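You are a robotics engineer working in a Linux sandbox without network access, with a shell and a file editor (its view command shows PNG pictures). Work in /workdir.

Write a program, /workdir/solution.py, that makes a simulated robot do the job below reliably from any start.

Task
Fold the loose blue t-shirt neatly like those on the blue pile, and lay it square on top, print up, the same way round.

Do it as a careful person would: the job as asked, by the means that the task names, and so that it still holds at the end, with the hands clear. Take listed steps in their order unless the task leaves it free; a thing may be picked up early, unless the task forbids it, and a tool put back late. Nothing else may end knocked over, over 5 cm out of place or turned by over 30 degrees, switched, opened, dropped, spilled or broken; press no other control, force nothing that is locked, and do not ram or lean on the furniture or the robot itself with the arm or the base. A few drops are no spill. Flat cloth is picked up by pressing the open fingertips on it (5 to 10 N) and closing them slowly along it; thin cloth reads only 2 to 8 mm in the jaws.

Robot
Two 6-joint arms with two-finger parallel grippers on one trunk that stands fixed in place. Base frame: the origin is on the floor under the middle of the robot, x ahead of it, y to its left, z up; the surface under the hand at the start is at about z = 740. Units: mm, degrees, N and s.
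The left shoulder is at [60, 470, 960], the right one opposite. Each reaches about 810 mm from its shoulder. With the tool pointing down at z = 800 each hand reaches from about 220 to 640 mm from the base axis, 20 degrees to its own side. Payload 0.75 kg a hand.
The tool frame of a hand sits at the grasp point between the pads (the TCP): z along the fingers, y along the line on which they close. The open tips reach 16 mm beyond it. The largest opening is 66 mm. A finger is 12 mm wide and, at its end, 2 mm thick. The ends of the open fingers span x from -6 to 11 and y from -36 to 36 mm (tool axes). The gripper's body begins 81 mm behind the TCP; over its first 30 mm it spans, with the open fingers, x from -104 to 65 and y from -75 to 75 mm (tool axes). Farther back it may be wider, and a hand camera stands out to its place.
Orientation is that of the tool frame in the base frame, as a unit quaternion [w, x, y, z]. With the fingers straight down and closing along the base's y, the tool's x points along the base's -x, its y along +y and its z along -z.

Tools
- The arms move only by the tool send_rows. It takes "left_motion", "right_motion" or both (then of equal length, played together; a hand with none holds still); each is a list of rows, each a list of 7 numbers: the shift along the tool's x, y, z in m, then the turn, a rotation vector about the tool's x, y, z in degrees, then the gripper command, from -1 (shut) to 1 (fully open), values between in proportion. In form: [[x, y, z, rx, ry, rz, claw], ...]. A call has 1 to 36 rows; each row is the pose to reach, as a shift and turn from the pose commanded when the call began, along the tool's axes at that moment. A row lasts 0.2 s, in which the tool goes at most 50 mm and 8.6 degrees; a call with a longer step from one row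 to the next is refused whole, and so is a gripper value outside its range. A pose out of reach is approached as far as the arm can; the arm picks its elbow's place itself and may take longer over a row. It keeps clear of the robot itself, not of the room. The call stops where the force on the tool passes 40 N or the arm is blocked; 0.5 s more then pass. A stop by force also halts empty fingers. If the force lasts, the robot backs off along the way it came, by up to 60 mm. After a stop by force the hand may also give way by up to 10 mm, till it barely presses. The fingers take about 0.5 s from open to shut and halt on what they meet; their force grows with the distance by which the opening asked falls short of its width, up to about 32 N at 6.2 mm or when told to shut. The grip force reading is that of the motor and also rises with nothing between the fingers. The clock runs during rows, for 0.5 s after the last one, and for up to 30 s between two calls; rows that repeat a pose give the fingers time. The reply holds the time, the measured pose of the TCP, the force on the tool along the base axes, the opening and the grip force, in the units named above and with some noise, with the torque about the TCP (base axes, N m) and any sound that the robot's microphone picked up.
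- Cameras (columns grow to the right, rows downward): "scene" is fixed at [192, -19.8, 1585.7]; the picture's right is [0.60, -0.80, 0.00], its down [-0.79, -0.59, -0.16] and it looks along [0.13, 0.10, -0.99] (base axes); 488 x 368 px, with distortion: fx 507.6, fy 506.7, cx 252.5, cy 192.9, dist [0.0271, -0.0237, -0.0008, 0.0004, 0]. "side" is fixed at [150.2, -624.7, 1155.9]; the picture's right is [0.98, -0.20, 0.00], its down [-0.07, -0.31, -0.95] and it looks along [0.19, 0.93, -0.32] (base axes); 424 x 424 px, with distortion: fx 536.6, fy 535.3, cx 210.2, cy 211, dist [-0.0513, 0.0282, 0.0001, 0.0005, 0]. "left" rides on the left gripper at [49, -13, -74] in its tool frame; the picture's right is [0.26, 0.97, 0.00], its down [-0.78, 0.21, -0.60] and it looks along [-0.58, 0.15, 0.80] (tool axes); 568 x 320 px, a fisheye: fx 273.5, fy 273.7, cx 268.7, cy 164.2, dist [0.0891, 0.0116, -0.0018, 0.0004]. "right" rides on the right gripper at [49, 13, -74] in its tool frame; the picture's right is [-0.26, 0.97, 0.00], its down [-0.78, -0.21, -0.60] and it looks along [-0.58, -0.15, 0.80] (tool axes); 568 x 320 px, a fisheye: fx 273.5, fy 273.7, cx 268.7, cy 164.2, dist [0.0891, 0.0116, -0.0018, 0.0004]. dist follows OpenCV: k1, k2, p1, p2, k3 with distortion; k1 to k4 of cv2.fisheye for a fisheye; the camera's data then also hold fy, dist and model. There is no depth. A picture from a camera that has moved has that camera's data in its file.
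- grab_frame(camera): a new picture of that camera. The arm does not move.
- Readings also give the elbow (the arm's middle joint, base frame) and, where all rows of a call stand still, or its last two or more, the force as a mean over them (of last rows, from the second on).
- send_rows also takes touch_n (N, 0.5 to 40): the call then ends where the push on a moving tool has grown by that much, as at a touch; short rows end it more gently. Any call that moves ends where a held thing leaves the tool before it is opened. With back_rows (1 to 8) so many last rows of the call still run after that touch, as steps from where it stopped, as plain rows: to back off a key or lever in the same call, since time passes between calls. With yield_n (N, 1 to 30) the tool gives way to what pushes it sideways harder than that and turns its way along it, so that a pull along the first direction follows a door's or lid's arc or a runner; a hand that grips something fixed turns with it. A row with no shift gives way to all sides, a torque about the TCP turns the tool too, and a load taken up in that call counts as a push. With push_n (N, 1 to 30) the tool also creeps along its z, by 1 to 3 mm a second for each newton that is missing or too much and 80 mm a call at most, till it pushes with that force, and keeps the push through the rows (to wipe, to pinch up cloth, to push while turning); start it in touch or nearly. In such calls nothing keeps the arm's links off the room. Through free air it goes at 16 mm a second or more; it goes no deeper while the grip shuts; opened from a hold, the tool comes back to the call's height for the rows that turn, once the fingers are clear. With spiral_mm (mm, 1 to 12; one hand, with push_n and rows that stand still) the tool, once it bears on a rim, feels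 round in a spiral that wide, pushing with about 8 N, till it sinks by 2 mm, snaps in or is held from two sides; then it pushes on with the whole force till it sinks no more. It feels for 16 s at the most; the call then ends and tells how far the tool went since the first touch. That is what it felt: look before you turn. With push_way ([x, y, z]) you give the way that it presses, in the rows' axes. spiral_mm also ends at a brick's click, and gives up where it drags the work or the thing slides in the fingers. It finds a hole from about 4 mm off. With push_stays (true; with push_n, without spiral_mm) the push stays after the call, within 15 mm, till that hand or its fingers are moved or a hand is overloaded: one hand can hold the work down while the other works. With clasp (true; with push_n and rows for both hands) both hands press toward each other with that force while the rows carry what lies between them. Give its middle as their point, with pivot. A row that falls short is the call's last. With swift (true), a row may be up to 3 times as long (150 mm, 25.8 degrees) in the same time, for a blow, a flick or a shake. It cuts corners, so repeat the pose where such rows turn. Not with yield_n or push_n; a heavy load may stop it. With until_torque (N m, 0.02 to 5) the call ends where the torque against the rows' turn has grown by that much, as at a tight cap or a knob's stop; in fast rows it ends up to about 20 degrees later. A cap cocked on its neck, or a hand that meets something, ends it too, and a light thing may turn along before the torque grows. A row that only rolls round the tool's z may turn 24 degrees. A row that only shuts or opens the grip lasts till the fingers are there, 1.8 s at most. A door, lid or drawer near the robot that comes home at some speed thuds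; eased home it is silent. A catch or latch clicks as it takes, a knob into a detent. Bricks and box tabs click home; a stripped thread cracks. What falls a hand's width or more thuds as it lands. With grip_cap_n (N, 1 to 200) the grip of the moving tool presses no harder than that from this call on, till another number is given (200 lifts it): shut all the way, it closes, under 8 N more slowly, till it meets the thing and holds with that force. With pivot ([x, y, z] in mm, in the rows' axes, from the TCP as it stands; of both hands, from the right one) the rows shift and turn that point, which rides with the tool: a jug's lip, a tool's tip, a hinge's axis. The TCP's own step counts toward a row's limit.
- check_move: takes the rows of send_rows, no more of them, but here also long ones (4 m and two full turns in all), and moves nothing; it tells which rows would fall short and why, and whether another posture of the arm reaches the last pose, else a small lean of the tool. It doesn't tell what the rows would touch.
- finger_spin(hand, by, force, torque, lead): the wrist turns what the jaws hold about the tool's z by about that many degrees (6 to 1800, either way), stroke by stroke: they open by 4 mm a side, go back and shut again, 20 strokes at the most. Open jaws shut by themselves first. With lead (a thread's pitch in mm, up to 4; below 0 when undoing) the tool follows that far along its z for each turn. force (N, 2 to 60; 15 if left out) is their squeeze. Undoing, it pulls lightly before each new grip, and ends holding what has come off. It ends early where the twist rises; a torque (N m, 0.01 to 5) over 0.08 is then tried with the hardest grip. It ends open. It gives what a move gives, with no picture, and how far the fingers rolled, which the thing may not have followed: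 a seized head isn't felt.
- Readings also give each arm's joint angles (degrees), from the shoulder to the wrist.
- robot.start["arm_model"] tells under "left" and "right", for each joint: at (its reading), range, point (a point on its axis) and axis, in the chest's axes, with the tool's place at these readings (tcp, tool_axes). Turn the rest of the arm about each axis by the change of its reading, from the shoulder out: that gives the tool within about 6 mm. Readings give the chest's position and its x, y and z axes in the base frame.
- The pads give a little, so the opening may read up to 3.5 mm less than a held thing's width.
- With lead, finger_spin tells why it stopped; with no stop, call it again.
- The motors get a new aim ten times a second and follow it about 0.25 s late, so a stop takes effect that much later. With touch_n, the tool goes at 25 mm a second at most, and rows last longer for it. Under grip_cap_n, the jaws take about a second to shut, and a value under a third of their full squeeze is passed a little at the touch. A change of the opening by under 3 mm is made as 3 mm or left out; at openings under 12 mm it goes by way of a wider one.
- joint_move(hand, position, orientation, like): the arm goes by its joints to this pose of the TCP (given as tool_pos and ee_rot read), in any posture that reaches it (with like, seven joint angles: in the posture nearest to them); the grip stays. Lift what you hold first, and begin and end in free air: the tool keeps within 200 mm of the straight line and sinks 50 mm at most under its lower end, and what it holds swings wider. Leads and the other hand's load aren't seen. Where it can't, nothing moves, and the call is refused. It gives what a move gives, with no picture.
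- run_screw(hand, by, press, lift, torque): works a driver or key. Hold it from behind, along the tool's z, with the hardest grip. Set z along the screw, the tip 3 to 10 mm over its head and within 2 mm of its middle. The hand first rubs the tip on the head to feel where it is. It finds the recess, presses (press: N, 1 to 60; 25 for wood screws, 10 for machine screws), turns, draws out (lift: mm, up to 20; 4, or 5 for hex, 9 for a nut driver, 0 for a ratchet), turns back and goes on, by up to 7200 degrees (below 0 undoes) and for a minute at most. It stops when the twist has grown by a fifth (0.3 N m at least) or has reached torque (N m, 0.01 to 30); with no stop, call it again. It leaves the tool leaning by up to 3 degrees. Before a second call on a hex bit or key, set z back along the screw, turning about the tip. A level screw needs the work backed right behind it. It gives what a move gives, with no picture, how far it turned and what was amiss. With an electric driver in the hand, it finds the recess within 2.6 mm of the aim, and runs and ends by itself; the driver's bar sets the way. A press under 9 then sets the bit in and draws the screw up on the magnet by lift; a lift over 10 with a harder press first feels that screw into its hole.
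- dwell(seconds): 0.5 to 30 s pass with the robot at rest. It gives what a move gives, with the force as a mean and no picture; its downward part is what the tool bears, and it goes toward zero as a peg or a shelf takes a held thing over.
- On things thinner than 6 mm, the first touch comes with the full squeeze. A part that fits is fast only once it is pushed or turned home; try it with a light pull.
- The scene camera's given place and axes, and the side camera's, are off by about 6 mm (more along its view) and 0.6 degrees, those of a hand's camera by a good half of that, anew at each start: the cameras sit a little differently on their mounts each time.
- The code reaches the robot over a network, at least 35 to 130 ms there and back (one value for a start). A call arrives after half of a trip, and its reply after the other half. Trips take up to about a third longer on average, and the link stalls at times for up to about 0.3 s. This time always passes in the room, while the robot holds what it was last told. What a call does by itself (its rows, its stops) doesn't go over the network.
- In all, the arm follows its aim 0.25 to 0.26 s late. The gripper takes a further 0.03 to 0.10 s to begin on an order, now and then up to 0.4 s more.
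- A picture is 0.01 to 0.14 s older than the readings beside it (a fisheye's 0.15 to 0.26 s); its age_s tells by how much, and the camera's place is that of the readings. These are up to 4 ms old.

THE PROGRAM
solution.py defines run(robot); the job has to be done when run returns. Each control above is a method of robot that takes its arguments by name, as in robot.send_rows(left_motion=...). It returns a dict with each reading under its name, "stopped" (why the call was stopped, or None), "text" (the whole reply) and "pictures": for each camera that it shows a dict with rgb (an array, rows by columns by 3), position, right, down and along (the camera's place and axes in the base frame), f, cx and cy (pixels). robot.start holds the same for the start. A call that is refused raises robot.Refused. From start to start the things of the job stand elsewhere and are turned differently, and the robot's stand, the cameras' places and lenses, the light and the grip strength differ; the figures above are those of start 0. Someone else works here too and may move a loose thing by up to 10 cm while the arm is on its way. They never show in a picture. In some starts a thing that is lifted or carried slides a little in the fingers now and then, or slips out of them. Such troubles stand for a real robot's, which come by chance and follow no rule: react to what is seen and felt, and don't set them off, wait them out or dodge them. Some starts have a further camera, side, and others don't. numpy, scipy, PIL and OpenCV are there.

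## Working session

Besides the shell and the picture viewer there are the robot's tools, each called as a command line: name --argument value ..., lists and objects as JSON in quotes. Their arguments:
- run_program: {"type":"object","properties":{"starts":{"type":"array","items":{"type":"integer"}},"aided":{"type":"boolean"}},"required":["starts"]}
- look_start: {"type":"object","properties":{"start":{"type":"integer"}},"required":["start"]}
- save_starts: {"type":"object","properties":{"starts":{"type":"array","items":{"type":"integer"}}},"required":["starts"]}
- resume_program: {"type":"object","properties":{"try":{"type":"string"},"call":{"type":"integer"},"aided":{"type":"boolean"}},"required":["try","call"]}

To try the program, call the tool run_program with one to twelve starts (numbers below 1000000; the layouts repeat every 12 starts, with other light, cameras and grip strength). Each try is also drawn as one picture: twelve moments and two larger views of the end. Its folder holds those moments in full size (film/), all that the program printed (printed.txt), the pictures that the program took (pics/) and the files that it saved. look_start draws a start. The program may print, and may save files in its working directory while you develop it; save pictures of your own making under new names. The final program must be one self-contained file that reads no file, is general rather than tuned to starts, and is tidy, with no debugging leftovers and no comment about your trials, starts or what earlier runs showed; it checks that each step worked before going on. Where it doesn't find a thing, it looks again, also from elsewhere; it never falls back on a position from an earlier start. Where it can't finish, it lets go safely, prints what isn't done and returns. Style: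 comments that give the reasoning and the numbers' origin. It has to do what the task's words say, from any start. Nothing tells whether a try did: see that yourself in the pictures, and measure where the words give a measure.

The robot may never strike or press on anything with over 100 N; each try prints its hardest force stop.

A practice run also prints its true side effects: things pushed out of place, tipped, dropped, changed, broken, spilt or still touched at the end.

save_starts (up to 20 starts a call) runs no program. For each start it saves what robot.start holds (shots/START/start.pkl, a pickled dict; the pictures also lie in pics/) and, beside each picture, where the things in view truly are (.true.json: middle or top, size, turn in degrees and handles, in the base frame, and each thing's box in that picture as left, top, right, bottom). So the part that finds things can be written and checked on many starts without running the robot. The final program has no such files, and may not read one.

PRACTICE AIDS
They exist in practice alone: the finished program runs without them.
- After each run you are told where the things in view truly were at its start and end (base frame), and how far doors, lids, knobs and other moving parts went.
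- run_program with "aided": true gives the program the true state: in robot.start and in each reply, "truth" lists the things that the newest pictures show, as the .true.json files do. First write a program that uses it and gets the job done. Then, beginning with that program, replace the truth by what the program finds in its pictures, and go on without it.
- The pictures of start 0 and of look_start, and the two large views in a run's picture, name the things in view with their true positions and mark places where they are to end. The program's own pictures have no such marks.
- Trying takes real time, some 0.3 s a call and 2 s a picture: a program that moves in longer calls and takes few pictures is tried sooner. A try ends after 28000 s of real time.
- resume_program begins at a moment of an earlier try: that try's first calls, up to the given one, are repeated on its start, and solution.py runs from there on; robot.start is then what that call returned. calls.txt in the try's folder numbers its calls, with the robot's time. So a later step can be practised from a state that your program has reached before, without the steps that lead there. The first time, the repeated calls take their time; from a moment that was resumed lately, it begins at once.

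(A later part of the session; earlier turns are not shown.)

```bash
cd /workdir && cat src/c_grip.py src/d_fold.py
```

```text
# ---------------------------------------------------------------- gripping

class Spot:
    """A place at the cloth's edge, and how a hand stands over it.

    The joints' readings are off by a centimetre or two at the tips, differently in each posture.
    The hand's camera shares that error, so a close-up of the spot gives the frame in which this
    hand, in this posture, truly meets it.

    The jaws close across the outline at its point edge, one finger bite millimetres on the cloth.
    The tips meet something at the height top, and the outline lies at the height z. The hand leans
    by least degrees or more, and hovers higher by thick. It is rolled by roll degrees so that the
    outer finger reaches the table beside thick cloth. A straight edge tells only the offset across it.
    """

    def __init__(self, hand, outline, frame, edge, azimuth, opening, bite,
                 top=CLOTH, z=TABLE + 2, least=0, thick=0, roll=1, straight=False):
        self.hand, self.outline, self.frame, self.edge = hand, outline, frame, np.array(edge, float)
        self.azimuth, self.opening, self.top, self.z = azimuth, opening, top, z
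        self.least, self.thick, self.roll, self.straight = least, thick, roll, straight
        across = unit(azimuth + 90)[:2]
        self.inward = across * np.sign(across @ (outline.mean(axis=0) - self.edge))
        self.at = self.edge + (bite - opening / 2) * self.inward
        self.rot, self.lag, self.rise, self.got = None, np.zeros(3), 0.0, None

    def place(self, z=0.0):
        return self.frame(*self.at, z)

    def stand(self, spare=4):
        """Chooses the posture. Far out, the hand turns toward its arm's line, along which it can lean."""
        if self.rot is not None and in_reach(self.hand, self.place(TABLE - 10), self.rot):
            return
        wish = self.frame.heading + self.azimuth
        toward = np.sign(bearing(self.place() - SHOULDER[self.hand]) - wish)
        options = [(turn, level_posture(self.hand, self.place(), wish + toward * turn, self.least, spare))
                   for turn in range(0, 36, 5)]
        options = [(turn + tilt_of(rot), turn, rot) for turn, rot in options if rot is not None]
        if not options:
            raise Trouble('a place to grip is out of reach')
        _, turn, self.rot = min(options, key=lambda option: option[0])
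        self.azimuth += toward * turn

    def above(self, heights):
        self.stand()
        rot = Rot.from_rotvec(unit(self.frame.heading + bearing(self.inward) - 90) * np.radians(self.roll)) * self.rot
        levels = [self.top + self.rise + up + self.thick * (up > 20) for up in heights]
        return [pose(self.hand, self.place(z) - self.lag, rot, self.opening) for z in levels]

    def look(self, arms):
        """Moves the frame to where the hand's camera sees the outline. Gives how far that was."""
        frame, fit = match(arms.picture(self.hand), self.outline, self.frame, self.edge, 80, 36,
                           range(-12, 13, 2), 1, z=self.z + self.rise, focus=40)
        shift = frame(*self.edge) - self.frame(*self.edge)
        if self.straight:
            inward = self.inward @ self.frame.axes[:2]
            shift = inward * (inward @ shift)
        log('  look', self.hand, shift[:2].round(), round(frame.heading - self.frame.heading), round(fit, 2), 'lag', arms.lag(self.hand).round(), 'tilt', tilt_of(self.rot).round(), 'az', self.azimuth, 'rise', round(self.rise))  #DEV
        if fit < 0.7:
            raise Trouble('the cloth is not where it was seen')
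        self.frame = self.frame.shifted(shift)
        return np.linalg.norm(shift)


def sight(arms, spot, approach):
    """Hovers over the spot until its place, as this hand reads it, has settled."""
    for _ in range(3):
        arms.play({spot.hand: spot.above(approach)})
        if spot.look(arms) < 14:
            break
        approach = approach[-1:]
    return spot.frame(*spot.edge)


def softness(hand, tip):
    """For each newton an arm gives 1 mm when stretched out, and a third of that near the shoulder."""
    return np.clip(np.linalg.norm((tip - SHOULDER[hand])[:2]) / 520, 0.3, 1.1)


def press_down(arms, hands, force):
    """Lowers the hands until they read that force.

    Friction alone can read nearly as much, so the arm must also have given by 8 mm, or read 6 N more.
    """
    for _ in range(12):
        log('   press', [(h[0], round(float(softness(h, arms.tip(h))), 2), round(arms.tip(h)[2], 1), round(arms.lag(h)[2], 1), arms.press(h)) for h in hands])  #DEV
        short = {h: force - arms.press(h) for h in hands}
        short = {h: n for h, n in short.items() if n > (1.5 if arms.lag(h)[2] > 8 else -6) and arms.lag(h)[2] < 18}
        if not short:
            return
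        arms.play({h: [pose(h, *arms.nudge(h, (0, 0, -softness(h, arms.tip(h)) * np.clip(n, 3.5, 7))))]
                   for h, n in short.items()})


def easing(arms, hand):
    """How far to raise a pressing hand before it shuts: the tips' friction adds twice the push to the force read."""
    given = arms.lag(hand)[2] - 8 * softness(hand, arms.tip(hand))
    return np.clip(min(0.6 * (arms.press(hand) - 13), given), 0, 4)


def back_off(arms, spots):
    """On the way up a hand trails its command by as much as 20 mm, so it is sent well above the cloth."""
    let_go(arms, [s.hand for s in spots], spots[0].opening, 55 + spots[0].thick)


def touch(arms, spots, force, within, approach):
    """Sets the open tips on the spots, by the hands' cameras.

    The camera looks at a slant, so a wrong height puts the cloth in a wrong place. The look from
    above is therefore checked by one taken in touch, where the height is known.
    """
    arms.play({s.hand: s.above(approach) for s in spots})
    for s in spots:
        if s.look(arms) > 30:       # nearly as far as one look searches
            sight(arms, s, approach[-1:])
        # Pressing makes the tips skid about 2 mm away from the shoulder.
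        s.lag = arms.lag(s.hand) * [1, 1, 0] + 2 * unit(bearing(s.place() - SHOULDER[s.hand]))
    for slack in (1, 1.3, 2, 3):
        arms.play({s.hand: s.above((22, 12, 3, -7 * softness(s.hand, s.place()))) for s in spots})
        press_down(arms, [s.hand for s in spots], force)
        show(arms, 'down', [s.hand for s in spots])  #DEV
        again = []
        for s in spots:
            s.rise, s.lag = arms.tip(s.hand)[2] - s.top, arms.lag(s.hand) * [1, 1, 0]
            if not s.thick:
                s.look(arms)
            miss = (s.above([0])[0][0] - arms.goal[s.hand][0])[:2]
            log('  miss', s.hand, miss.round())  #DEV
            if np.linalg.norm(miss) > within * slack:
                again.append(s)
        spots = again
        if not spots:
            return
        back_off(arms, spots)
    raise Trouble('the cloth could not be aimed at')


def pinch(arms, spots, within=6, thinnest=1.0, give=0):
    """Presses the open tips on the spots and shuts them; a hand that got nothing tries again.

    The tips are set within so many millimetres of their places, and move inward by give as they shut.
    """
    approach, stops = (90, 50, 24), 0
    for force in (12, 13, 14, 14):      # as read; some of it is the joints' friction
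        touch(arms, spots, force, within, approach)
        approach = (24,)
        for s in spots:
            s.got = s.frame.local(arms.tip(s.hand))
        ease = {s.hand: easing(arms, s.hand) + 3 * stops for s in spots}
        try:
            arms.play({s.hand: [arms.nudge(s.hand, np.r_[give * s.inward, ease[s.hand]] @ s.frame.axes, 0)]
                       for s in spots}, grip_cap_n=25)
            # A row that also moves does not wait for the fingers.
            if give or any(ease.values()):
                arms.play({s.hand: [arms.goal[s.hand]] * 4 for s in spots})
        except Trouble:
            log('STOP in shut')  #DEV
            # A fingertip has snagged, and the stop has halted the fingers: begin again.
            back_off(arms, spots)
            stops += 1
            continue
        show(arms, 'shut', [s.hand for s in spots])  #DEV
        # Empty jaws read 0; one fold of this cloth reads more than 1 mm.
        spots = [s for s in spots if arms.width(s.hand) < thinnest]
        if not spots:
            return
        log('MISS', [s.hand for s in spots])  #DEV
        # A hand is truly rolled by up to 6 degrees from its reading, so one finger may have hovered.
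        # Shutting draws the hand toward the other one, which bore the load.
        for s in spots:
            drawn_in = (s.frame.local(arms.tip(s.hand)) - s.got) @ s.inward - give
            s.at, s.roll = s.at + 3 * s.inward, s.roll + (5 if drawn_in > 0 else -5)
        back_off(arms, spots)
    raise Trouble('the cloth could not be pinched')


def unmoved(arms, outline, frame, within, z=TABLE + 2):
    """Checks that nobody has shifted the shirt since it was seen in frame. The hands may hide most of it."""
    middle = (outline[:, 0].max() / 2, 0)
    now, fit = match(arms.picture('scene'), outline, frame, middle, middle[0] + 100, 110, (-8, -4, 0, 4, 8), 4, z)
    log('unmoved', (now(*middle) - frame(*middle))[:2].round(), round(fit, 2))  #DEV
    if fit > 0.85 and np.linalg.norm(now(*middle) - frame(*middle)) > within:
        raise Trouble('the shirt was moved')

# ----------------------------------------------------------------- folding

# The shirts on the pile are 189 mm wide. The sleeves make the shoulder end spread again after the fold.
HALF_WIDTHS = np.array([94, 89])
SHOULDER_AT = 424       # from the hem to where a side fold meets the shoulder
SHIFTED = 120           # how far to search, since someone may move the shirt by 100 mm
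LEAD = 6                # the tow onto the pile shifts the upper half on the lower, so it is laid this far to the left
# The way of the shoulder corners in the half fold, as distance from the hem and height. A higher arc
# lets the sleeves swing out, and a lower one drags the lower half along. It ends 50 mm short.
HALF_FOLD = np.array([(400, 12), (398, 60), (390, 105), (340, 114), (200, 110), (139, 105),
                      (114, 92), (98, 60), (90, 30)], float)
# Cloth grips cloth better than the table, so the upper half is lifted off the lower before it is moved on.
# Each step is a share of the move, a give toward the fold that keeps the cloth slack, and a height.
HOP = [(0, 8, 30), (0, 20, 62), (0.5, 22, 68), (1, 24, 62), (1, 8, 30), (1, 0, 0)]


def hand_on(side):
    return 'left' if side > 0 else 'right'


def dragged(frame, held, pull, spread, middle=240):
    """Where cloth gets to when its point held is pulled along: a plate with even friction.

    The middle of its weight lies so far along its axis, and the weight a mean of spread from there.
    """
    for _ in range(6):
        arm, step = frame(*held) - frame(middle, 0), pull / 6
        turn = np.degrees(np.cross(arm, step)[2] / (spread ** 2 + arm @ arm))
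        frame = Frame(frame(*held) + step, frame.heading + turn).moved(-held[0], -held[1])
    return frame


def drag(arms, hand, pull, turn):
    tip, rot, _ = arms.goal[hand]
    arms.play({hand: [pose(hand, tip + pull * u, Rot.from_euler('z', turn * u, degrees=True) * rot)
                      for u in np.linspace(0, 1, 3 + int(np.linalg.norm(pull) / 15))]})


def mirror(point, line):
    """Where point gets to by a fold along the line through two points."""
    across = unit(bearing(line[1] - line[0]) + 90)[:2]
    return point - 2 * across * (across @ (point - line[0]))


def side_fold(widths, side):
    return np.c_[(0, SHOULDER_AT), side * widths]


def fold_side(arms, frame, outline, side, widths, centre):
    """Turns one side over the back by its cuff; the rest of that side follows like a page.

    widths are those to be left at the hem and at the shoulder. With centre, the shirt is first
    pulled by that cuff to the middle between the arms.
    """
    hand = hand_on(side)
    # Across the cuff, one finger 11 mm off the cloth and one 23 mm on it. More stays curled up.
    cuff = Spot(hand, SHIRT, frame, (315, 237.5 * side), 28 * side, 34, 23)
    pinch(arms, [cuff])
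    unmoved(arms, outline, frame, 14)
    held, offset = cuff.got + 17 * cuff.inward, cuff.frame.origin - frame.origin
    arms.play({hand: [pose(hand, cuff.frame(*cuff.got, CLOTH + cuff.rise + 10), cuff.rot)]})
    pull = np.array([0, -frame(SHOULDER_AT, 0)[1] / 1.1, 0])    # the shirt turns a little as it comes
    if centre and side * pull[1] > 15:
        log('pull', pull.round())  #DEV
        goal = dragged(frame, held, pull, 155)
        drag(arms, hand, pull, goal.heading - frame.heading)
        frame = locate(arms.picture('scene'), outline, goal, 60)
        truth('pulled')  #DEV

    # The cloth needs 14 mm to turn up into the jaws, and the fold is laid 13 mm wide. An arc only 32 mm high,
    # ending 7 mm toward the collar, keeps the side taut, so that the fold rolls right down to the hem.
    # The cuff is let go 18 mm up, clear of the layers under it, and the second one a sleeve's thickness higher.
    start, begun = arms.goal[hand][0], bearing(arms.goal[hand][1].apply([-1, 0, 0]))
    end = mirror(held, side_fold(widths, side)) + (7, (14 + 13) * side)
    end = frame(*end, CLOTH + cuff.rise + 18 + 4 * centre) + offset
    arms.play({hand: [pose(hand, start + (end - start) * (1 - np.cos(u * np.pi)) / 2 + [0, 0, 32 * np.sin(u * np.pi)],
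                           posture(begun + (frame.heading - 28 * side - begun) * u))
                      for u in np.linspace(0, 1, 17)]})

    # A fold can be drawn in but not pushed out. That is why it is laid wide, and now drawn in by sight.
    for tries in range(3):
        show(arms, 'end', [hand])  #DEV
        picture = arms.picture('scene')
        frame = locate(picture, outline, frame, 30, skip=side)
        truth('hold%d' % centre)  #DEV
        a, width = edge_beyond(picture, frame.moved(0, 0, 90 * side), (50, 220), -side * np.arange(20, 400))
        lies = line_through(-side * a, width, (0, SHOULDER_AT), widths)
        pull = mirror(held, side_fold(np.minimum(lies, widths), side)) - mirror(held, side_fold(lies, side))
        log('  lies', lies.round(), 'wish', np.round(widths), 'pull', pull.round(), [(int(-side * a[i]), int(width[i])) for i in range(0, len(a), 50)])  #DEV
        if (lies - widths).max() < 6 or tries == 2:
            break
        drag(arms, hand, pull @ frame.axes[:2] * min(1, 25 / np.linalg.norm(pull)), 0)
    let_go(arms, [hand], 34)
    arms.park([hand])
    # The hands' errors are their own, so the mean of both cuffs' offsets is that of the scene camera.
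    learnt = offset / 2 if centre else offset
    arms.scene_error += learnt
    return frame.shifted(learnt), lies


def one_side_folded(side, widths):
    """The outline with that side folded in, to these widths from the hem to the shoulder."""
    return np.r_[np.c_[np.linspace(0, SHOULDER_AT, len(widths)), widths], SHIRT[5:]] * [1, side]


def fold_first_side(arms):
    # The search spans all the table on which both hands can work.
    frame, _ = find(arms, SHIRT, Frame((220, 0), 0), 200, 48)
    # A hand reaches across the shirt only if it lies toward that hand's side.
    side = 1 if frame(330, 0)[1] > 0 else -1
    return side, *fold_side(arms, frame, SHIRT, side, HALF_WIDTHS, False)


def fold_second_side(arms, side, frame, lies):
    """Folds the side opposite to this one, so far that the two together leave the right width."""
    outline = one_side_folded(side, lies)
    frame, picture = find(arms, outline, frame, SHIFTED)
    frame = locate(picture, SHIRT, frame, 9, 2, skip=side)
    rim = silhouette(picture, outline, frame)
    first = np.array([side_at(rim, side, a) for a in (40, 200, 360)])
    log('first', first.round())  #DEV
    truth('first')  #DEV
    widths = np.clip(2 * HALF_WIDTHS - first[[0, 2]], HALF_WIDTHS - 6, HALF_WIDTHS + 4)
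    return fold_side(arms, frame, one_side_folded(side, first), -side, widths, True)[0]


def find_strip(arms, frame):
    """The frame of the shirt with both sides folded (origin at the middle of the hem), and its rim."""
    frame, picture = find(arms, STRIP, frame, SHIFTED, z=TABLE + 8)
    for _ in range(2):
        rim = silhouette(picture, STRIP, frame)
        frame = centred(frame, rim, (70, 360)).moved(near_end(rim), 0)
    rim = silhouette(picture, STRIP, frame)
    log('strip', frame.origin[:2].round(), round(frame.heading, 1), 'len', rim[:, 0].max().round(),  #DEV
        'w', [round(side_at(rim, 1, a) + side_at(rim, -1, a)) for a in (35, 120, 220, 300, 380)], 'off', round(off_station(frame, 0), 1))  #DEV
    return frame, rim


def off_station(frame, spare, margin=0):
    """By how many millimetres the strip misses the place where both hands can fold it in half.

    Leaning as far as it may, a hand reaches 712 mm from its shoulder, of which 24 are kept for
    its error. At the hem it must keep off the base plate.
    """
    far = max(np.linalg.norm((frame(410, 80 * SIDE[h]) - SHOULDER[h])[:2]) for h in HANDS) - 688 + margin
    near = 175 - min(frame(0, l)[0] for l in (-80, 80))
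    return np.linalg.norm(np.maximum([far + spare, near + spare, 3 * (abs(frame.heading) - 9) + spare], 0))


def draw_back(arms, frame, margin):
    """Pulls the strip by a corner of the hem until its far end is in reach. Pushed cloth would buckle."""
    frame, rim = find_strip(arms, frame)
    truth('second')  #DEV
    for _ in range(3):
        if off_station(frame, 0, margin) < 2:
            break
        # Of the pulls that lead away from the cloth, the shortest that leaves 9 mm to spare.
        plans = [(side, length * unit(frame.heading + side * slant)) for side in (1, -1)
                 for length in range(10, 130, 5) for slant in range(90, 201, 10)]
        side, pull = min(plans, key=lambda plan: 0.1 * np.linalg.norm(plan[1])
                         + off_station(dragged(frame, (35, 80 * plan[0]), plan[1], 125), 9, margin))
        goal, width = dragged(frame, (35, 80 * side), pull, 125), side_at(rim, side, 35)
        if off_station(goal, 0, margin) > off_station(frame, 0, margin) - 2:
            break
        log('pull', side, pull.round(), 'to', goal.origin.round(), round(goal.heading))  #DEV
        corner = Spot(hand_on(side), rim, frame, (35, width * side), -180 * side, 36, 24,
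                      z=TABLE + 6, least=16, roll=2, straight=True)
        pinch(arms, [corner], within=9)
        arms.play({corner.hand: [pose(corner.hand, corner.frame(*corner.got, CLOTH + corner.rise + 10), corner.rot)]})
        drag(arms, corner.hand, pull, goal.heading - frame.heading)
        let_go(arms, [corner.hand], 36)
        arms.park([corner.hand])
        frame, rim = find_strip(arms, goal)
    truth('drawn')  #DEV
    return frame, rim


def upper_half(arms, frame):
    """The frame of the fold, and how far each held corner has still to go toward the hem."""
    picture = arms.picture('scene')
    truth('land')  #DEV
    # The round fold stands out most 15 mm up. The rainbow before it has colours like the table's.
    l, ends = edge_beyond(picture, frame, (150, 320), np.arange(-75, 76), TABLE + 15, last=True)
    l, ends = l[ends > ends.max(initial=0) - 25], ends[ends > ends.max(initial=0) - 25]
    ends = line_through(l, ends, (40, -40), np.full(2, np.median(ends) if len(l) else 240))
    fold = frame.moved(ends.mean(), 0, 180)
    # The hem gets hidden, so the rainbow tells the upper half's length.
    mark = rainbow(picture, fold, TABLE + 28, [0]).origin[0]
    log('  fold', ends.round(1), len(l), 'hem', round(mark))  #DEV
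    # At 63 mm from the fold, the shoulders just cover the hem. The fold rolls half as far as the corners go.
    return fold, np.clip(2 * (63 - mark + ends - ends.mean()), 0, 70)


def misalignment(arms, frame, rim, corners):
    """How far each held corner lies to the left of its place over the lower half's edge, by that hand's camera."""
    aside = []
    for s in corners:
        side, tip = SIDE[s.hand], frame.local(arms.tip(s.hand))
        _, edge = edge_beyond(arms.picture(s.hand), frame.moved(0, 0, 90 * side), (45, 150),
                              -side * (tip[0] + np.arange(-35, 20)), TABLE + 5)
        # The corner belongs as far inside that edge as it was taken, and 9 mm more, which the jaws have gathered.
        inside = side_at(rim, side, 385) - side * s.got[1] + 9
        aside.append(tip[1] - LEAD - side * (np.median(edge) - inside) if len(edge) > 5 else np.nan)
    log('  aside', np.round(aside))  #DEV
    # Where the upper half hides one edge, the other tells the part of the error that both hands share.
    seen = np.abs(aside) < 22
    return np.where(seen, aside, 0.6 * np.sum(aside, where=seen)).clip(-12, 12)


def take_corners(arms, frame):
    """Pinches both shoulder corners. If that fails they may lie farther out than they look, and are drawn nearer."""
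    for margin in (4, 18, 30):
        frame, rim = draw_back(arms, frame, margin)
        # Along each corner's diagonal, and deep enough to take the folded-in shoulder too.
        corners = [Spot(hand_on(side), rim, frame, rim[np.argmax(rim @ unit(45 * side)[:2])], -45 * side, 44, 32,
                        z=TABLE + 7) for side in (1, -1)]
        log('corners', [s.edge.round() for s in corners])  #DEV
        try:
            # The thick corner curls up round a pressing finger, which blurs the look taken in touch.
            pinch(arms, corners, within=13, thinnest=1.8)
            return frame, rim, corners
        except Trouble:
            log('TROUBLE', __import__('sys').exc_info()[1])  #DEV
            arms.clear()
    raise Trouble('the shoulder corners could not be taken')


def carry_corner(frame, corner):
    """The poses in which a hand carries its shoulder corner over toward the hem."""
    side, path = SIDE[corner.hand], []
    lengths = np.r_[0, np.cumsum(np.linalg.norm(np.diff(HALF_FOLD, axis=0), axis=1))]
    begin, end = HALF_FOLD[[0, -1], 0]
    taken = corner.frame(*corner.got, corner.rise)
    # Each corner lands 6 mm farther in than it was, and flies 6 more inside, so that the shoulders stay slack.
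    landing = frame(begin + end - corner.got[0], corner.got[1] + LEAD - 6 * side)
    for length in np.linspace(0, lengths[-1], 24):
        a, up = (np.interp(length, lengths, column) for column in HALF_FOLD.T)
        u = (begin - a) / (begin - end)
        tip = (1 - u) * taken + u * landing + [0, -6 * side * np.sin(u * np.pi), CLOTH + up]
        # Each hand turns as its corner does, and lands leaning inward, which keeps the two apart.
        k = min(u / 0.8, 1)
        tilt = tilt_of(corner.rot) * (1 - k) + 34 * k + 8 * np.sin(k * np.pi)
        path.append(pose(corner.hand, tip, posture(frame.heading + corner.azimuth * (1 - k) - 128 * side * k, tilt)))
    return path


def fold_in_half(arms, frame):
    """Lays the collar end over the hem, by both shoulder corners, which brings the print up."""
    frame, rim, corners = take_corners(arms, frame)
    unmoved(arms, STRIP, frame, 32, TABLE + 8)
    arms.play({corner.hand: carry_corner(frame, corner) for corner in corners})

    # The strip slides as its end is lifted, so the corners land short and then go on by sight.
    aside = misalignment(arms, frame, rim, corners)
    for tries in range(3):
        show(arms, 'land')  #DEV
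        fold, ahead = upper_half(arms, frame)
        if tries == 2 or (tries and ahead.max() < 14):
            break
        arms.play({h: [pose(h, *arms.nudge(h, np.array([give - u * by, -u * off, up]) @ frame.axes))
                       for u, give, up in HOP] for h, by, off in zip(HANDS, ahead, aside)})
        aside = np.zeros(2)
    let_go(arms, HANDS, 34, away={h: 22 * unit(frame.heading + 135 * SIDE[h]) for h in HANDS})
    # Up and outward first, so that the hands pass neither over the shirt nor by each other as they turn back.
    arms.play({h: [pose(h, frame(120, SIDE[h] * 170, CLOTH + 170), posture(frame.heading - 110 * SIDE[h], 36), 34)]
               for h in HANDS})
    arms.park()
    return fold
```

```bash
cd /workdir && cat src/b_see.py
```

```text
# ------------------------------------------------------------------ seeing

def mirrored(half):
    return np.array(half + [(a, -l) for a, l in half[::-1]], float)


# Outline of the flat shirt from the middle of its hem, as the cameras measure it: hem corner,
# armpit, the cuff's two ends, shoulder, collar, neck.
SHIRT = mirrored([(0, 166.5), (262, 166), (250, 203), (344, 253), (405, 138), (436, 68), (448, 53),
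                  (437, 25), (434, 0)])
# The same with both sides folded in: hem corner, shoulder corner, collar, neck.
STRIP = mirrored([(0, 90), (420, 93), (423, 78), (439, 56), (429, 25), (428, 0)])


def project(picture, points):
    """Columns and rows of base-frame points, by OpenCV's two lens models."""
    rays = points - np.asarray(picture['position'])
    x, y, z = (rays @ np.asarray(picture[axis]) for axis in ('right', 'down', 'along'))
    k = np.asarray(picture.get('dist', [0] * 5), float)
    if picture.get('model') == 'fisheye':
        r = np.hypot(x, y) + 1e-9
        t = np.arctan2(r, z)
        scale = t * np.polyval([k[3], k[2], k[1], k[0], 1], t * t) / r
        u, v, seen = x * scale, y * scale, t < 1.35
    else:
        x, y = x / np.maximum(z, 1), y / np.maximum(z, 1)
        r2 = x * x + y * y
        scale = np.polyval([k[4], k[1], k[0], 1], r2)
        u = x * scale + 2 * k[2] * x * y + k[3] * (r2 + 2 * x * x)
        v = y * scale + k[2] * (r2 + 2 * y * y) + 2 * k[3] * x * y
        seen = (z > 1) & (r2 < 1.2)
    return (np.where(seen, picture['cx'] + picture['f'] * u, -1e4).astype('f4'),
            np.where(seen, picture['cy'] + picture.get('fy', picture['f']) * v, -1e4).astype('f4'))


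def colours(picture):
    """Red, green and blue, and the warmth: red against green, which changes little with light and shadow."""
    red, green, blue = np.moveaxis(cv2.GaussianBlur(np.ascontiguousarray(picture['rgb'], 'f4'), (0, 0), 0.9), 2, 0)
    return red, green, blue, (red - green) / (red + green + 10)


def evidence(picture):
    """+1 for blue cloth with its print, -1 for the table, 0 for the grey robot, which may hide either."""
    red, green, blue, warmth = colours(picture)
    # The cloth's warmth is about -0.3, the robot's 0 and the table's 0.1.
    cloth = ndimage.binary_opening(warmth < -0.11, np.ones((3, 3)))
    # The white lettering counts too, also where it runs over an edge. Its strokes are this wide.
    stroke = 12 if picture.get('model') == 'fisheye' else 4
    letters = (warmth < 0.02) & (green > 130) & (red > 120) & ndimage.binary_dilation(cloth, iterations=stroke)
    # The fingers mirror the table, but with less than half of its pink.
    pink = np.percentile(warmth, 85).clip(0.06, 0.16)
    table = np.maximum(np.clip(4 * warmth / pink - 1.8, 0, 1), green > 170)
    # The rainbow's red and yellow are much deeper than that pink.
    paint = (red > green + 10) & ((red > 1.8 * green + 10) | (green > 1.35 * blue + 10))
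    table[ndimage.binary_dilation(paint, iterations=stroke // 3)] = 0
    return np.where(ndimage.binary_fill_holes(cloth | letters), 1, -table).astype('f4')


def plan_view(picture, image, frame, z, size, step):
    """image as it lies on the level z, within size of the frame's origin; rows run along a."""
    ticks = np.arange(-size, size + step / 2, step)
    a, l = np.meshgrid(ticks, ticks, indexing='ij')
    return cv2.remap(image, *project(picture, frame(a, l, z)), cv2.INTER_LINEAR), a, l


def drawn(corners, cells):
    """The polygon with these corners (row, column) as a square image."""
    sixteenths = np.round(corners[:, ::-1] * 16).astype('i4')
    return cv2.fillPoly(np.zeros((cells, cells), 'u1'), [sixteenths], 1, cv2.LINE_8, 4)


def match(picture, outline, frame, at, size, reach, turns, step, z=TABLE + 2, focus=None, skip=0):
    """The frame, up to reach away and turned about the point at, in which outline fits best.

    Also gives the share of the evidence that agrees (1 is all). With focus, what lies within
    that distance of at counts most. skip names a side (1 is the left) that is left out.
    """
    size, reach = round(size / step) * step, round(reach / step) * step
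    middle = frame.moved(*at)
    seen, a, l = plan_view(picture, evidence(picture), middle, z, size, step)
    if focus:
        seen *= np.exp(-(a * a + l * l) / (2 * focus ** 2)).astype('f4')
    seen[skip * (l + at[1]) > 60] = 0
    # Without both cloth and table in view there is no edge to go by.
    if min(seen.clip(0, 1).sum(), -seen.clip(-1, 0).sum()) < 0.03 * np.abs(seen).sum() + 1:
        return frame, 0.0
    cells, best = round(2 * (size + reach) / step) + 1, None
    for turn in turns:
        shape = drawn((Frame((0, 0), turn)(*(outline - at).T)[:, :2] + size + reach) / step, cells)
        score = cv2.matchTemplate(shape.astype('f4') * 2 - 1, seen, cv2.TM_CCORR) / np.abs(seen).sum()
        shifts = reach - np.arange(len(score)) * step
        # Along a straight edge all shifts fit alike, so the smallest is preferred.
        merit = score - 0.01 * (shifts[:, None] ** 2 + shifts ** 2) / reach ** 2 - (3e-5 * turn ** 2 if focus else 0)
        i, j = np.unravel_index(merit.argmax(), merit.shape)
        if best is None or merit[i, j] > best[0]:
            best = merit[i, j], float(score[i, j]), middle.moved(shifts[i], shifts[j], turn)
    return best[2].moved(-at[0], -at[1]), best[1]


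def locate(picture, outline, frame, reach, turn=16, z=TABLE + 2, skip=0):
    """Where the shirt, with this outline, has got to from frame: first roughly, then finely."""
    middle = (outline[:, 0].max() / 2, 0)
    size, step = middle[0] + 65, 3 if reach <= 60 else 5
    turns = np.arange(-turn, turn + 1, step - 1)
    frame, _ = match(picture, outline, frame, middle, size + reach / 3, reach, turns, step, z, skip=skip)
    frame, fit = match(picture, outline, frame, middle, size, 3 * step, np.arange(-3, 3.1, 0.5), 1.5, z, skip=skip)
    log('locate', frame.origin[:2].round(), round(frame.heading, 1), round(fit, 2))  #DEV
    # A true outline agrees with nearly all of the evidence; a sleeve out of place costs a tenth.
    if fit < 0.85:
        raise Trouble('the shirt does not lie as it should')
    return frame


def silhouette(picture, outline, frame, z=TABLE + 8):
    """The true rim, in frame's axes, of cloth that has about this outline.

    Not every scene camera sees the whole table; where it sees nothing, the outline stands in.
    Folded edges are round and stand out most about 8 mm over the table.
    """
    middle = np.array([outline[:, 0].max() / 2, 0])
    seen, _, _ = plan_view(picture, evidence(picture), frame.moved(*middle), z, 330, 1)
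    expected = drawn(outline - middle + 330, len(seen)) > 0
    hidden = ndimage.binary_dilation(ndimage.binary_opening(seen == 0, np.ones((15, 15))), iterations=4)
    pieces, _ = ndimage.label(np.where(hidden, expected, seen > 0))
    if not pieces[expected].any():
        raise Trouble('the shirt is not in its place')
    piece = (pieces == np.bincount(pieces[expected & (pieces > 0)]).argmax()).astype('u1')
    rim = max(cv2.findContours(piece, cv2.RETR_EXTERNAL, cv2.CHAIN_APPROX_NONE)[0], key=len)
    return rim[:, 0, ::-1] + middle - 330


def rainbow(picture, frame, z, turns=range(-24, 25)):
    """The frame of the print, from the middle of the rainbow's base to its crown, in a folded shirt's axes."""
    green, warmth = (plan_view(picture, image, frame.moved(90, 0), z, 159, 1.5)[0] for image in colours(picture)[1::2])
    # The table is warm too, but has no cloth or grey hand on both sides of it.
    cool = ndimage.binary_opening(warmth < 0.02, np.ones((5, 5))).cumsum(axis=1)
    # The thin white lettering is blurred into the blue, but is paler and brighter than that.
    cloth = warmth < -0.11
    letters = (warmth > 0.6 * np.median(warmth[cloth])) & (green > 1.1 * np.median(green[cloth]))
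    printed = ((warmth > 0.06) | letters) & (cool > 0) & (cool < cool[:, -1:])
    cells, best = np.moveaxis(np.mgrid[-51:52, -51:52] * 1.5, 0, -1), (0, None)
    for turn in turns:
        # The warm arcs fill half a ring from 22 to 50 mm. The lettering is a band of 116 by 17 mm below it.
        a, l = np.moveaxis(Frame((0, 0), turn).local(cells), -1, 0)
        ring = np.clip(a / 1.5 + 0.5, 0, 1) * (abs(np.hypot(a, l) - 36) < 14)
        shape = ring + np.clip((8.5 - abs(a + 29.5)) / 1.5 + 0.5, 0, 1) * (abs(l) < 58)
        around = (a > -46) & (np.hypot(a.clip(0), l) < 64)
        score = cv2.matchTemplate(printed.astype('f4'), (2 * shape - around).astype('f4'), cv2.TM_CCORR)
        score = ndimage.gaussian_filter(score, 1) / ring.sum()
        i, j = np.unravel_index(score.argmax(), score.shape)
        if score[i, j] > best[0]:
            best = score[i, j], Frame((i * 1.5 + 7.5, j * 1.5 - 82.5), turn)
    log('rainbow', round(best[0], 2), best[1] and (best[1].origin[:2].round(), best[1].heading))  #DEV
    if best[0] < 0.2:       # a whole print scores about 1
        raise Trouble('the print does not show')
    return best[1]


def edge_beyond(picture, frame, span, lanes, z=TABLE + 8, last=False):
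    """Where, within span, the cloth first or last ends along each lane l. Lanes that an arm hides are left out."""
    steps = np.arange(*span)
    seen = cv2.remap(evidence(picture), *project(picture, frame(steps, lanes[:, None], z)), cv2.INTER_LINEAR)
    # An end is cloth with bare table right behind it.
    table = ndimage.minimum_filter1d(seen < -0.3, 8, axis=1)
    ends = (seen[:, :-10] > 0) & (seen[:, 1:-9] <= 0) & table[:, 10:]
    clear = ends.any(axis=1)
    found = ends.cumsum(axis=1).argmax(axis=1) if last else ends.argmax(axis=1)
    return lanes[clear], steps[found[clear]] + 0.5


def line_through(xs, ys, ends, wish):
    """The best line's values at the two ends. Where too little shows, it is taken to lie as wished."""
    share = (xs - ends[0]) / (ends[1] - ends[0])
    return np.linalg.lstsq(np.r_[np.c_[1 - share, share], 0.5 * np.eye(2)], np.r_[ys, 0.5 * wish], rcond=None)[0]


def side_at(rim, side, a, span=25):
    """How far the rim (in a frame's axes) lies to that side of the axis, round a."""
    near = rim[(abs(rim[:, 0] - a) < span) & (side * rim[:, 1] > 0)]
    if len(near) < span:
        raise Trouble('an edge of the shirt is missing')
    return float(np.median(side * near[:, 1]))


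def centred(frame, rim, stations):
    """frame, moved onto the line midway between the rim's sides at these two distances along it."""
    near, far = [(side_at(rim, 1, a) - side_at(rim, -1, a)) / 2 for a in stations]
    return frame.moved(stations[0], near, bearing((stations[1] - stations[0], far - near))).moved(-stations[0], 0)


def near_end(rim):
    """How far along a frame's axis the rim begins."""
    return np.median(rim[(abs(rim[:, 1]) < 60) & (rim[:, 0] < 100), 0])


def look_down(arms, place, heading=0):
    """A picture from straight above this place; the left camera looks down when its hand leans by 45 degrees.

    It looks between the open fingers, which leave about 300 mm free along the heading.
    """
    rot = posture(90 + heading, -45)
    tip = np.r_[place[:2], 1130] - rot.apply(CAMERA)
    # Coming always from the same side, the joints' play lies the same way in each picture.
    arms.play({'left': [pose('left', tip + (40, -40, -30), posture(80 + heading, -37), 66),
                        pose('left', tip, rot, 66)]})
    return arms.picture('left')


def find(arms, outline, frame, reach, turn=16, z=TABLE + 2):
    """Locates the shirt in the scene camera's picture, or else in one from the left hand. Gives that picture too."""
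    try:
        picture = arms.picture('scene')
        return locate(picture, outline, frame, reach, turn, z), picture
    except Trouble:
        picture = look_down(arms, frame(outline[:, 0].max() / 2, 0))
        arms.park(['left'])
        return locate(picture, outline, frame, reach, turn + 12, z), picture
```

```bash
cd /workdir && cat src/e_lay.py src/f_run.py; cat mk.py; cat tr.py; tail -5 tr.txt
```

```text
# ------------------------------------------------------------------ laying

# The frame of a folded shirt has its origin in the middle of the fold and heads for the collar.
FOLDED = mirrored([(0, 94.5), (205, 94.5), (217, 68), (229, 53), (218, 25), (215, 0)])
# The shirts on the pile have rounder corners, and their rims stand out most 8 mm under their tops.
PILE = mirrored([(0, 60), (4, 78), (14, 84), (25, 86), (196, 91), (208, 68), (219, 52), (209, 25), (206, 0)])
PILE_TOP = TABLE + 62       # three shirts of 21 mm
PILE_RIM = PILE_TOP - 8
# Lifted by its side, the shirt's open corner droops, and the pile's wall would tuck it under. So the
# shirt is towed on this much too far out, where that corner hangs past the pile, and drawn back after.
OVERHANG = 52
LAST_DRAW = 28      # so much of that is kept for a second pull, which corrects the first
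BALANCE = 102       # from the fold to abreast of the middle of the weight
# The towing tips' height over the pile's top, by their place across it. They rise just before its wall at -95,
# and so high that the hand bears most of the shirt: dragged over that edge, it would draw the pile's top one along.
CLIMB = [(-150, -37), (-130, 10), (-110, 45), (-85, 75), (-55, 105), (-25, 118)]
# From there they sink on an arc round the shirt's trailing side, to a shirt's thickness up; by the way still to go.
SETTLE = [(-70, 118), (-42, 92), (-18, 58), (0, 18)]


def find_packet(arms, frame):
    """The frame and the rim of the folded shirt, which lies about in this frame, and the picture of it."""
    frame, picture = find(arms, FOLDED, frame, SHIFTED, 32, TABLE + 14)
    rim = silhouette(picture, FOLDED, frame, TABLE + 14)
    fold = near_end(rim)
    log('packet', frame.moved(fold, 0).origin[:2].round(), frame.heading, np.ptp(rim, axis=0).round())  #DEV
    return frame.moved(fold, 0), rim - (fold, 0), picture


def find_mark(arms, frame):
    """Checks that the shirt lies folded with its print up. Gives its frame, and the rainbow's place in that."""
    frame, _, picture = find_packet(arms, frame)
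    truth('half')  #DEV
    return frame, rainbow(picture, frame, TABLE + 28).origin[:2]


def find_pile(arms):
    """The frame of the pile's top shirt, to within the few centimetres that a hand's camera is off."""
    # The scene camera seldom sees the pile. These views cover the left hand's reach beside the shirt.
    for place in ((380, 460), (380, 660), (560, 460), (560, 660), (380, 280)):
        for _ in range(3):
            picture = look_down(arms, place)
            guess = Frame(place, 0).moved(-115, 0)
            frame, fit = match(picture, PILE, guess, (115, 0), 260, 180, range(-90, 90, 6), 6, PILE_RIM)
            log('pile?', place, frame(115, 0)[:2].round(), frame.heading, round(fit, 2))  #DEV
            if fit < 0.6 or np.linalg.norm(frame(115, 0)[:2] - place) < 45:
                break
            place = frame(115, 0)[:2]
        frame, fit = match(picture, PILE, frame, (115, 0), 170, 12, np.arange(-6, 6.1), 1.5, PILE_RIM)
        log('pile', frame(115, 0)[:2].round(), frame.heading, round(fit, 2))  #DEV
        truth('pile')  #DEV
        if fit > 0.8:
            # The rainbow stands 55 mm from the fold; the other way round it would lie beyond the middle.
            if rainbow(picture, frame, PILE_TOP).origin[0] > 100:
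                raise Trouble('the pile heads toward the robot')
            return frame
    raise Trouble('the pile was not found')


def gauge_pile(arms, frame):
    """A view from above the bare pile, and the pile's frame in it.

    The camera is a few degrees off, but alike each time in that view. So the shirt is later measured against this.
    """
    for _ in range(3):
        view = frame.moved(135, 12)     # the pile and the shirt's overhang then show between the fingers
        picture = look_down(arms, view.origin, view.heading)
        frame = locate(picture, PILE, frame, SHIFTED, z=PILE_RIM)
        log('gauge', view.local(frame(135, 12)).round(), round(frame.heading - view.heading, 1))  #DEV
        if np.linalg.norm(frame(135, 12) - view.origin) < 18:
            break
    for _ in range(2):
        rim = silhouette(picture, PILE, frame, PILE_RIM)
        frame = centred(frame, rim, (45, 165)).moved(near_end(rim), 0)
    log('seen', freeze(frame))  #DEV
    truth('bare')  #DEV
    return view, frame


def survey_pile(arms, frame):
    """The pile's frame as the left hand reads it in the posture in which it lays the shirt down."""
    far = Spot('left', PILE, frame, (196, 91), 0, 66, 43, PILE_TOP, PILE_RIM)
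    shoulder = sight(arms, far, (120, 70, 30))
    near = Spot('left', PILE, far.frame, (40, 86.5), 0, 66, 43, PILE_TOP, PILE_RIM, straight=True)
    heading = bearing(shoulder - sight(arms, near, (30,))) - bearing(far.edge - near.edge)
    arms.play({'left': near.above([90])})
    log('survey', Frame(shoulder, heading)(-86, -91).round(), round(heading, 1))  #DEV
    return Frame(shoulder, heading).moved(*-far.edge)


def turn_round(arms, frame, pile):
    """Tows the shirt by the middle of its fold to the pile's right, and swings it round there.

    It follows like a trailer whose axle lies 165 mm behind the hand. So the way is planned for that
    axle: a swing to face the goal, a straight run, and a swing to the pile's heading.
    """
    arms.park(['left'])
    frame, rim, _ = find_packet(arms, frame)
    grip = Spot('left', rim, frame, (0, 0), -270, 44, 27, z=TABLE + 12, thick=30, roll=4, straight=True)
    pinch(arms, [grip], within=7)
    unmoved(arms, FOLDED, frame, 36, TABLE + 14)
    # 315 mm from the pile's axis, the swinging hand clears it. From 410 to 560 mm out it is off the plate, in reach.
    drawbar, beside = 165, -315
    start, goal = grip.frame(drawbar + grip.got[0], grip.got[1]), pile(drawbar + OVERHANG, beside)
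    goal[0] = np.clip(goal[0], 410, 560)
    while pile.local(goal)[1] > beside:
        goal[1] -= 2
    # The shirt trails the hand's swing by 8 degrees. Headed farther to the right, its side would be out of reach.
    way, heading = bearing(goal - start), max(pile.heading, -8)
    axles = ([(start, t) for t in np.linspace(frame.heading - 180, way, 8)]
             + [(start + (goal - start) * u, way) for u in np.linspace(0, 1, 10)[1:]]
             + [(goal, t) for t in np.linspace(way, heading + 188, 22)[1:]])
    arms.play({'left': [pose('left', axle + drawbar * unit(t) + [0, 0, TABLE + 25], posture(t - 90), spare=35)
                        for axle, t in axles]})
    show(arms, 'turned', ['left'])  #DEV
    let_go(arms, ['left'], 40, away={'left': 22 * unit(heading + 188)})
    arms.play({'left': [pose('left', np.r_[goal[:2], TABLE + 190], posture(20), 66)]})
    arms.park(['left'])
    return Frame(goal, heading).moved(-drawbar, 0)


def take_side(arms, frame, rim):
    """Pinches both halves at the shirt's left side, abreast of the middle of its weight."""
    # A straight side does not tell the place along it, so the hand first sights the fold's corner.
    corner = Spot('left', rim, frame, (0, side_at(rim, 1, 30)), 0, 44, 26, z=TABLE + 18, thick=30, roll=4)
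    sight(arms, corner, (90, 50, 24))
    grip = Spot('left', rim, corner.frame, (BALANCE, side_at(rim, 1, BALANCE)), 0, 66, 56,
                z=TABLE + 12, thick=30, roll=4, straight=True)
    # One half alone reads about 4 mm in the jaws, and would be pulled off the other.
    pinch(arms, [grip], within=7, thinnest=5.5, give=10)
    unmoved(arms, FOLDED, frame, 36, TABLE + 14)
    log('got', grip.got.round(), (grip.frame.origin - frame.origin).round())  #DEV
    return grip


def tow_onto(arms, frame, pile):
    """Tows the shirt by its side up onto the pile. Held so, it has its axle 130 mm behind the hand."""
    frame, rim, _ = find_packet(arms, frame)
    truth('round')  #DEV
    view, seen = gauge_pile(arms, pile)
    pile = survey_pile(arms, seen)
    log('P', pile.origin, pile.heading, 'W', frame.origin, frame.heading)  #DEV
    grip = take_side(arms, frame, rim)
    return tow_held(arms, grip, pile, view, seen)  #DEV
def tow_held(arms, grip, pile, view, seen):  #DEV
    check('held', arms, grip, pile, view, seen, MARK[0])  #DEV
    drawbar, last = 130, grip.got[1] - 12       # the jaws have gathered this much cloth, which spreads again
    begun, arrive = grip.frame.heading + 90, pile.heading + 90
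    start = grip.frame(*grip.got) - drawbar * unit(begun)
    end = pile(grip.got[0] + OVERHANG, last) - drawbar * unit(arrive)
    # The axle runs on a Bezier curve that does its turning early, on the table, and meets the pile square.
    u, span = np.linspace(0, 1, 200)[:, None], np.linalg.norm(end - start)
    axle = ((1 - u) ** 3 * start + 3 * u * (1 - u) ** 2 * (start + 0.2 * span * unit(begun))
            + 3 * u ** 2 * (1 - u) * (end - 0.6 * span * unit(arrive)) + u ** 3 * end)
    travel = np.array([bearing(step) for step in np.gradient(axle, axis=0)])
    tips = axle + drawbar * np.array([unit(t) for t in travel])
    tips[:, 2] = PILE_TOP + np.interp(pile.local(tips)[:, 1], *np.transpose(CLIMB + [(last + l, up) for l, up in SETTLE]))
    length = np.r_[0, np.cumsum(np.linalg.norm(np.diff(tips, axis=0), axis=1))]
    picks = np.searchsorted(length, np.linspace(0, length[-1] - 1e-6, 2 + int(length[-1] / 34)))
    if PROBE: picks = probe_tow(arms, pile, grip, tips, travel, picks)  #DEV
    arms.play({'left': [pose('left', tips[i], posture(travel[i] - 90 + grip.azimuth), spare=35) for i in picks]})
    show(arms, 'laid', ['left'])  #DEV
    let_go(arms, ['left'], 40, away={'left': 28 * unit(arrive)})
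    return pile, view, seen


def on_pile(arms, view, seen, mark):
    """The shirt's frame in the axes of the pile, which was seen so in this view.

    Blue on blue its fold is hard to see, but its rainbow stands at mark on it, and its sides show against the table.
    """
    picture = look_down(arms, view.origin, view.heading)
    # Towing draws the upper half, and the rainbow with it, 4 mm toward the fold and 8 mm to the left.
    lies = rainbow(picture, seen, PILE_TOP + 28).moved(4 - mark[0], -8 - mark[1])
    log('  print', lies.origin[:2].round(), round(lies.heading))  #DEV
    # A finger hides what lies beyond the pile's far end.
    stations = 45, np.clip(190 - lies.origin[0], 110, 165)
    for _ in range(2):
        rim = silhouette(picture, FOLDED, seen.moved(*lies.origin[:2], lies.heading), PILE_TOP + 10)
        lies = centred(lies, rim, stations)
    if abs(lies(BALANCE, 0)[1]) > 60:
        raise Trouble('the shirt did not get onto the pile')
    # The towed side lies higher, and so looks 4 mm wider than it is.
    return lies.moved(0, -2)


def misfit(lies):
    """How far the corners of a shirt with this frame, in the pile's axes, are from lying evenly on it."""
    corners = FOLDED[[0, 1, -2, -1]]
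    return np.linalg.norm(lies(*corners.T)[:, :2] - corners, axis=1)


def best_draw(lies):
    """The place on the fold to take, and the pull, that leave the shirt squarest. Off the middle, a pull turns it."""
    def end(l, pull):
        return dragged(lies, (18, l), pull, 65, BALANCE)

    # Each pull is made as long as it takes to bring the fold to the pile's; near a corner the grip is less sure.
    plans = [(l, np.array([-lies.origin[0], aside, 0])) for l in range(-55, 41, 5) for aside in range(-30, 31, 6)]
    plans = [(l, pull - (end(l, pull).origin[0], 0, 0)) for l, pull in plans]
    return min(plans, key=lambda plan: (misfit(end(*plan)) ** 2).mean() + (plan[0] / 8) ** 2)


def sight_end(arms, pile):
    """The pile's frame as the left hand reads it in the posture in which it draws, from the near left corner."""
    corner = Spot('left', PILE, pile, (4, 80), 90, 54, 0, PILE_TOP + 12, PILE_RIM, thick=20, roll=4)
    corner.at = np.array([0, 60.0])
    sight(arms, corner, (90, 50, 24))
    return corner.frame


def draw_fold(arms, pile, lies):
    """Draws the shirt by its fold toward the pile's."""
    l, pull = best_draw(lies)
    # How a pull turns the shirt is sure only to 4 degrees in 50 mm. So a long one stops early, and is aimed anew.
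    if lies.origin[0] > LAST_DRAW + 14:
        pull *= 1 - LAST_DRAW / lies.origin[0]
    log('draw', l, pull.round(), 'plan', (lambda f: (f.origin[:2].round(), round(f.heading, 1)))(dragged(lies, (18, l), pull, 65, BALANCE)))  #DEV
    grip = Spot('left', PILE, pile, (0, 45), 90, 46, 0, PILE_TOP + 12, PILE_RIM, thick=20, roll=4, straight=True)
    # The jaws straddle the fold. The towed side lies thicker, which puts the middle of the drag 6 mm to the left.
    grip.at = lies(2, l + 6)[:2]
    pinch(arms, [grip], within=7)
    # Shutting the jaws has drawn the fold 5 mm already.
    way = grip.got + np.linspace(0, pull[:2] + (5, 0), 6)
    arms.play({'left': [pose('left', grip.frame(a, l, grip.top + grip.rise + 14), grip.rot) for a, l in way]})
    show(arms, 'drawn', ['left'])  #DEV
    let_go(arms, ['left'], 40, 55, away={'left': -22 * pile.axes[0]})


def draw_square(arms, pile, view, seen, mark):
    """Draws the shirt back until it lies square on the pile."""
    lies = persist(arms, on_pile, view, seen, mark)
    truth('over')  #DEV
    log('over lies', lies.origin[:2].round(), round(lies.heading, 1))  #DEV
    pile = persist(arms, sight_end, pile)
    for _ in range(4):
        if lies.origin[0] < 16:     # with less of the pile bare, the outer finger has nothing to stand on
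            break
        try:
            draw_fold(arms, pile, lies)
        except Trouble:
            log('TROUBLE', __import__('sys').exc_info()[1])  #DEV
            arms.clear()
        lies = persist(arms, on_pile, view, seen, mark)
        log('lies', lies.origin[:2].round(), round(lies.heading, 1), misfit(lies).round())  #DEV
        truth('laid')  #DEV
    truth('end')  #DEV
    # Its edges are to lie within 25 mm of the pile's.
    if np.abs(lies(*FOLDED.T)[:, :2] - FOLDED).max() > 25:
        raise Trouble('the shirt does not lie square on the pile')


# ----------------------------------------------------------------- the job

def persist(arms, step, *known):
    """Each step begins by looking, and checks what it sees. So after trouble it can let go and begin again."""
    for tries in range(3):
        try:
            return step(arms, *known)
        except Trouble:
            trouble = __import__('sys').exc_info()[1]  #DEV
            log('TROUBLE', step.__name__, trouble)  #DEV
            if tries == 2:
                raise
            arms.clear()


def run(robot):
    robot = count(robot)  #DEV
    arms = Arms(robot)
    undone = 'folded and laid on the pile'
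    try:
        arms.park()
        side, frame, lies = persist(arms, fold_first_side)
        frame = persist(arms, fold_second_side, side, frame, lies)
        frame = persist(arms, fold_in_half, frame)
        frame, mark = persist(arms, find_mark, frame)
        MARK[0] = mark  #DEV
        undone = 'laid on the pile'
        pile = persist(arms, find_pile)
        frame = persist(arms, turn_round, frame, pile)
        check('tow', arms, frame, pile, mark)  #DEV
        pile, view, seen = persist(arms, tow_onto, frame, pile)
        undone = 'laid square with the pile'
        check('square', arms, pile, view, seen, mark)  #DEV
        draw_square(arms, pile, view, seen, mark)
    except (Trouble, robot.Refused) as trouble:
        print(f'The shirt is not {undone}: {trouble}')
    try:
        arms.clear()
    except (Trouble, robot.Refused) as trouble:
        print(f'The hands are not parked: {trouble}')
import sys,pickle,glob,os
keys={tuple(pickle.load(open(f,'rb'))['left_tool_pos']):int(f.split('/')[1]) for f in glob.glob('shots/*/start.pkl')}
fs=sorted(glob.glob('src/[a-z]_*.py'))
src=''.join(open(f).read() for f in fs)
if sys.argv[1:]==['final']:
    src=''.join(l for l in src.splitlines(True) if '#DEV' not in l)
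else:
    src+=open('src/dev.py').read()+f"KEYS={keys!r}\n"+'CKS=['+','.join(open(f).read() for q in open('cks.txt').read().split() for f in sorted(glob.glob(f'runs/{q}*/ck_*.txt')))+']\n'+''.join(open('src/'+a+'.py').read()+'\n' for a in sys.argv[1:])
import re
src=re.sub(r'\n+# -----',r'\n\n\n# -----',src)
open('solution.py','w').write(src);compile(src,'s','exec')
# start: shirt middle, hem corner x2, neck, top pile shirt (x,y,turned) or None, second (x,y,turned)
import numpy as np,sys
exec(open('src/a_base.py').read())
D={}
for l in open('tr.txt'):
    v=l.split()
    if v and v[0].startswith(sys.argv[1]):D[v[0]]=list(map(float,v[1:]))
for k,v in D.items():
    F=Frame(v[8:10],v[10]+90).moved(-114.5,0)
    m,h1,h2,n=[F.local(np.array(v[i:i+2])) for i in (0,2,4,6)]
    print(k,'middle',(m-(114.5,0)).round(),'hem',h1.round(),h2.round(),'hem mid l',round((h1[1]+h2[1])/2),'neck',n.round())
077_127 369 411 453 491 475 350 469 432 376 416 -77
077_128 399 402 451 505 513 382 488 459 399 401 -59
077_129 378 455 444 556 493 415 482 489 385 451 -74
077_130 337 415 392 498 457 397 425 471 366 421 -64
077_131 326 500 376 593 445 473 422 556 340 503 -60
```

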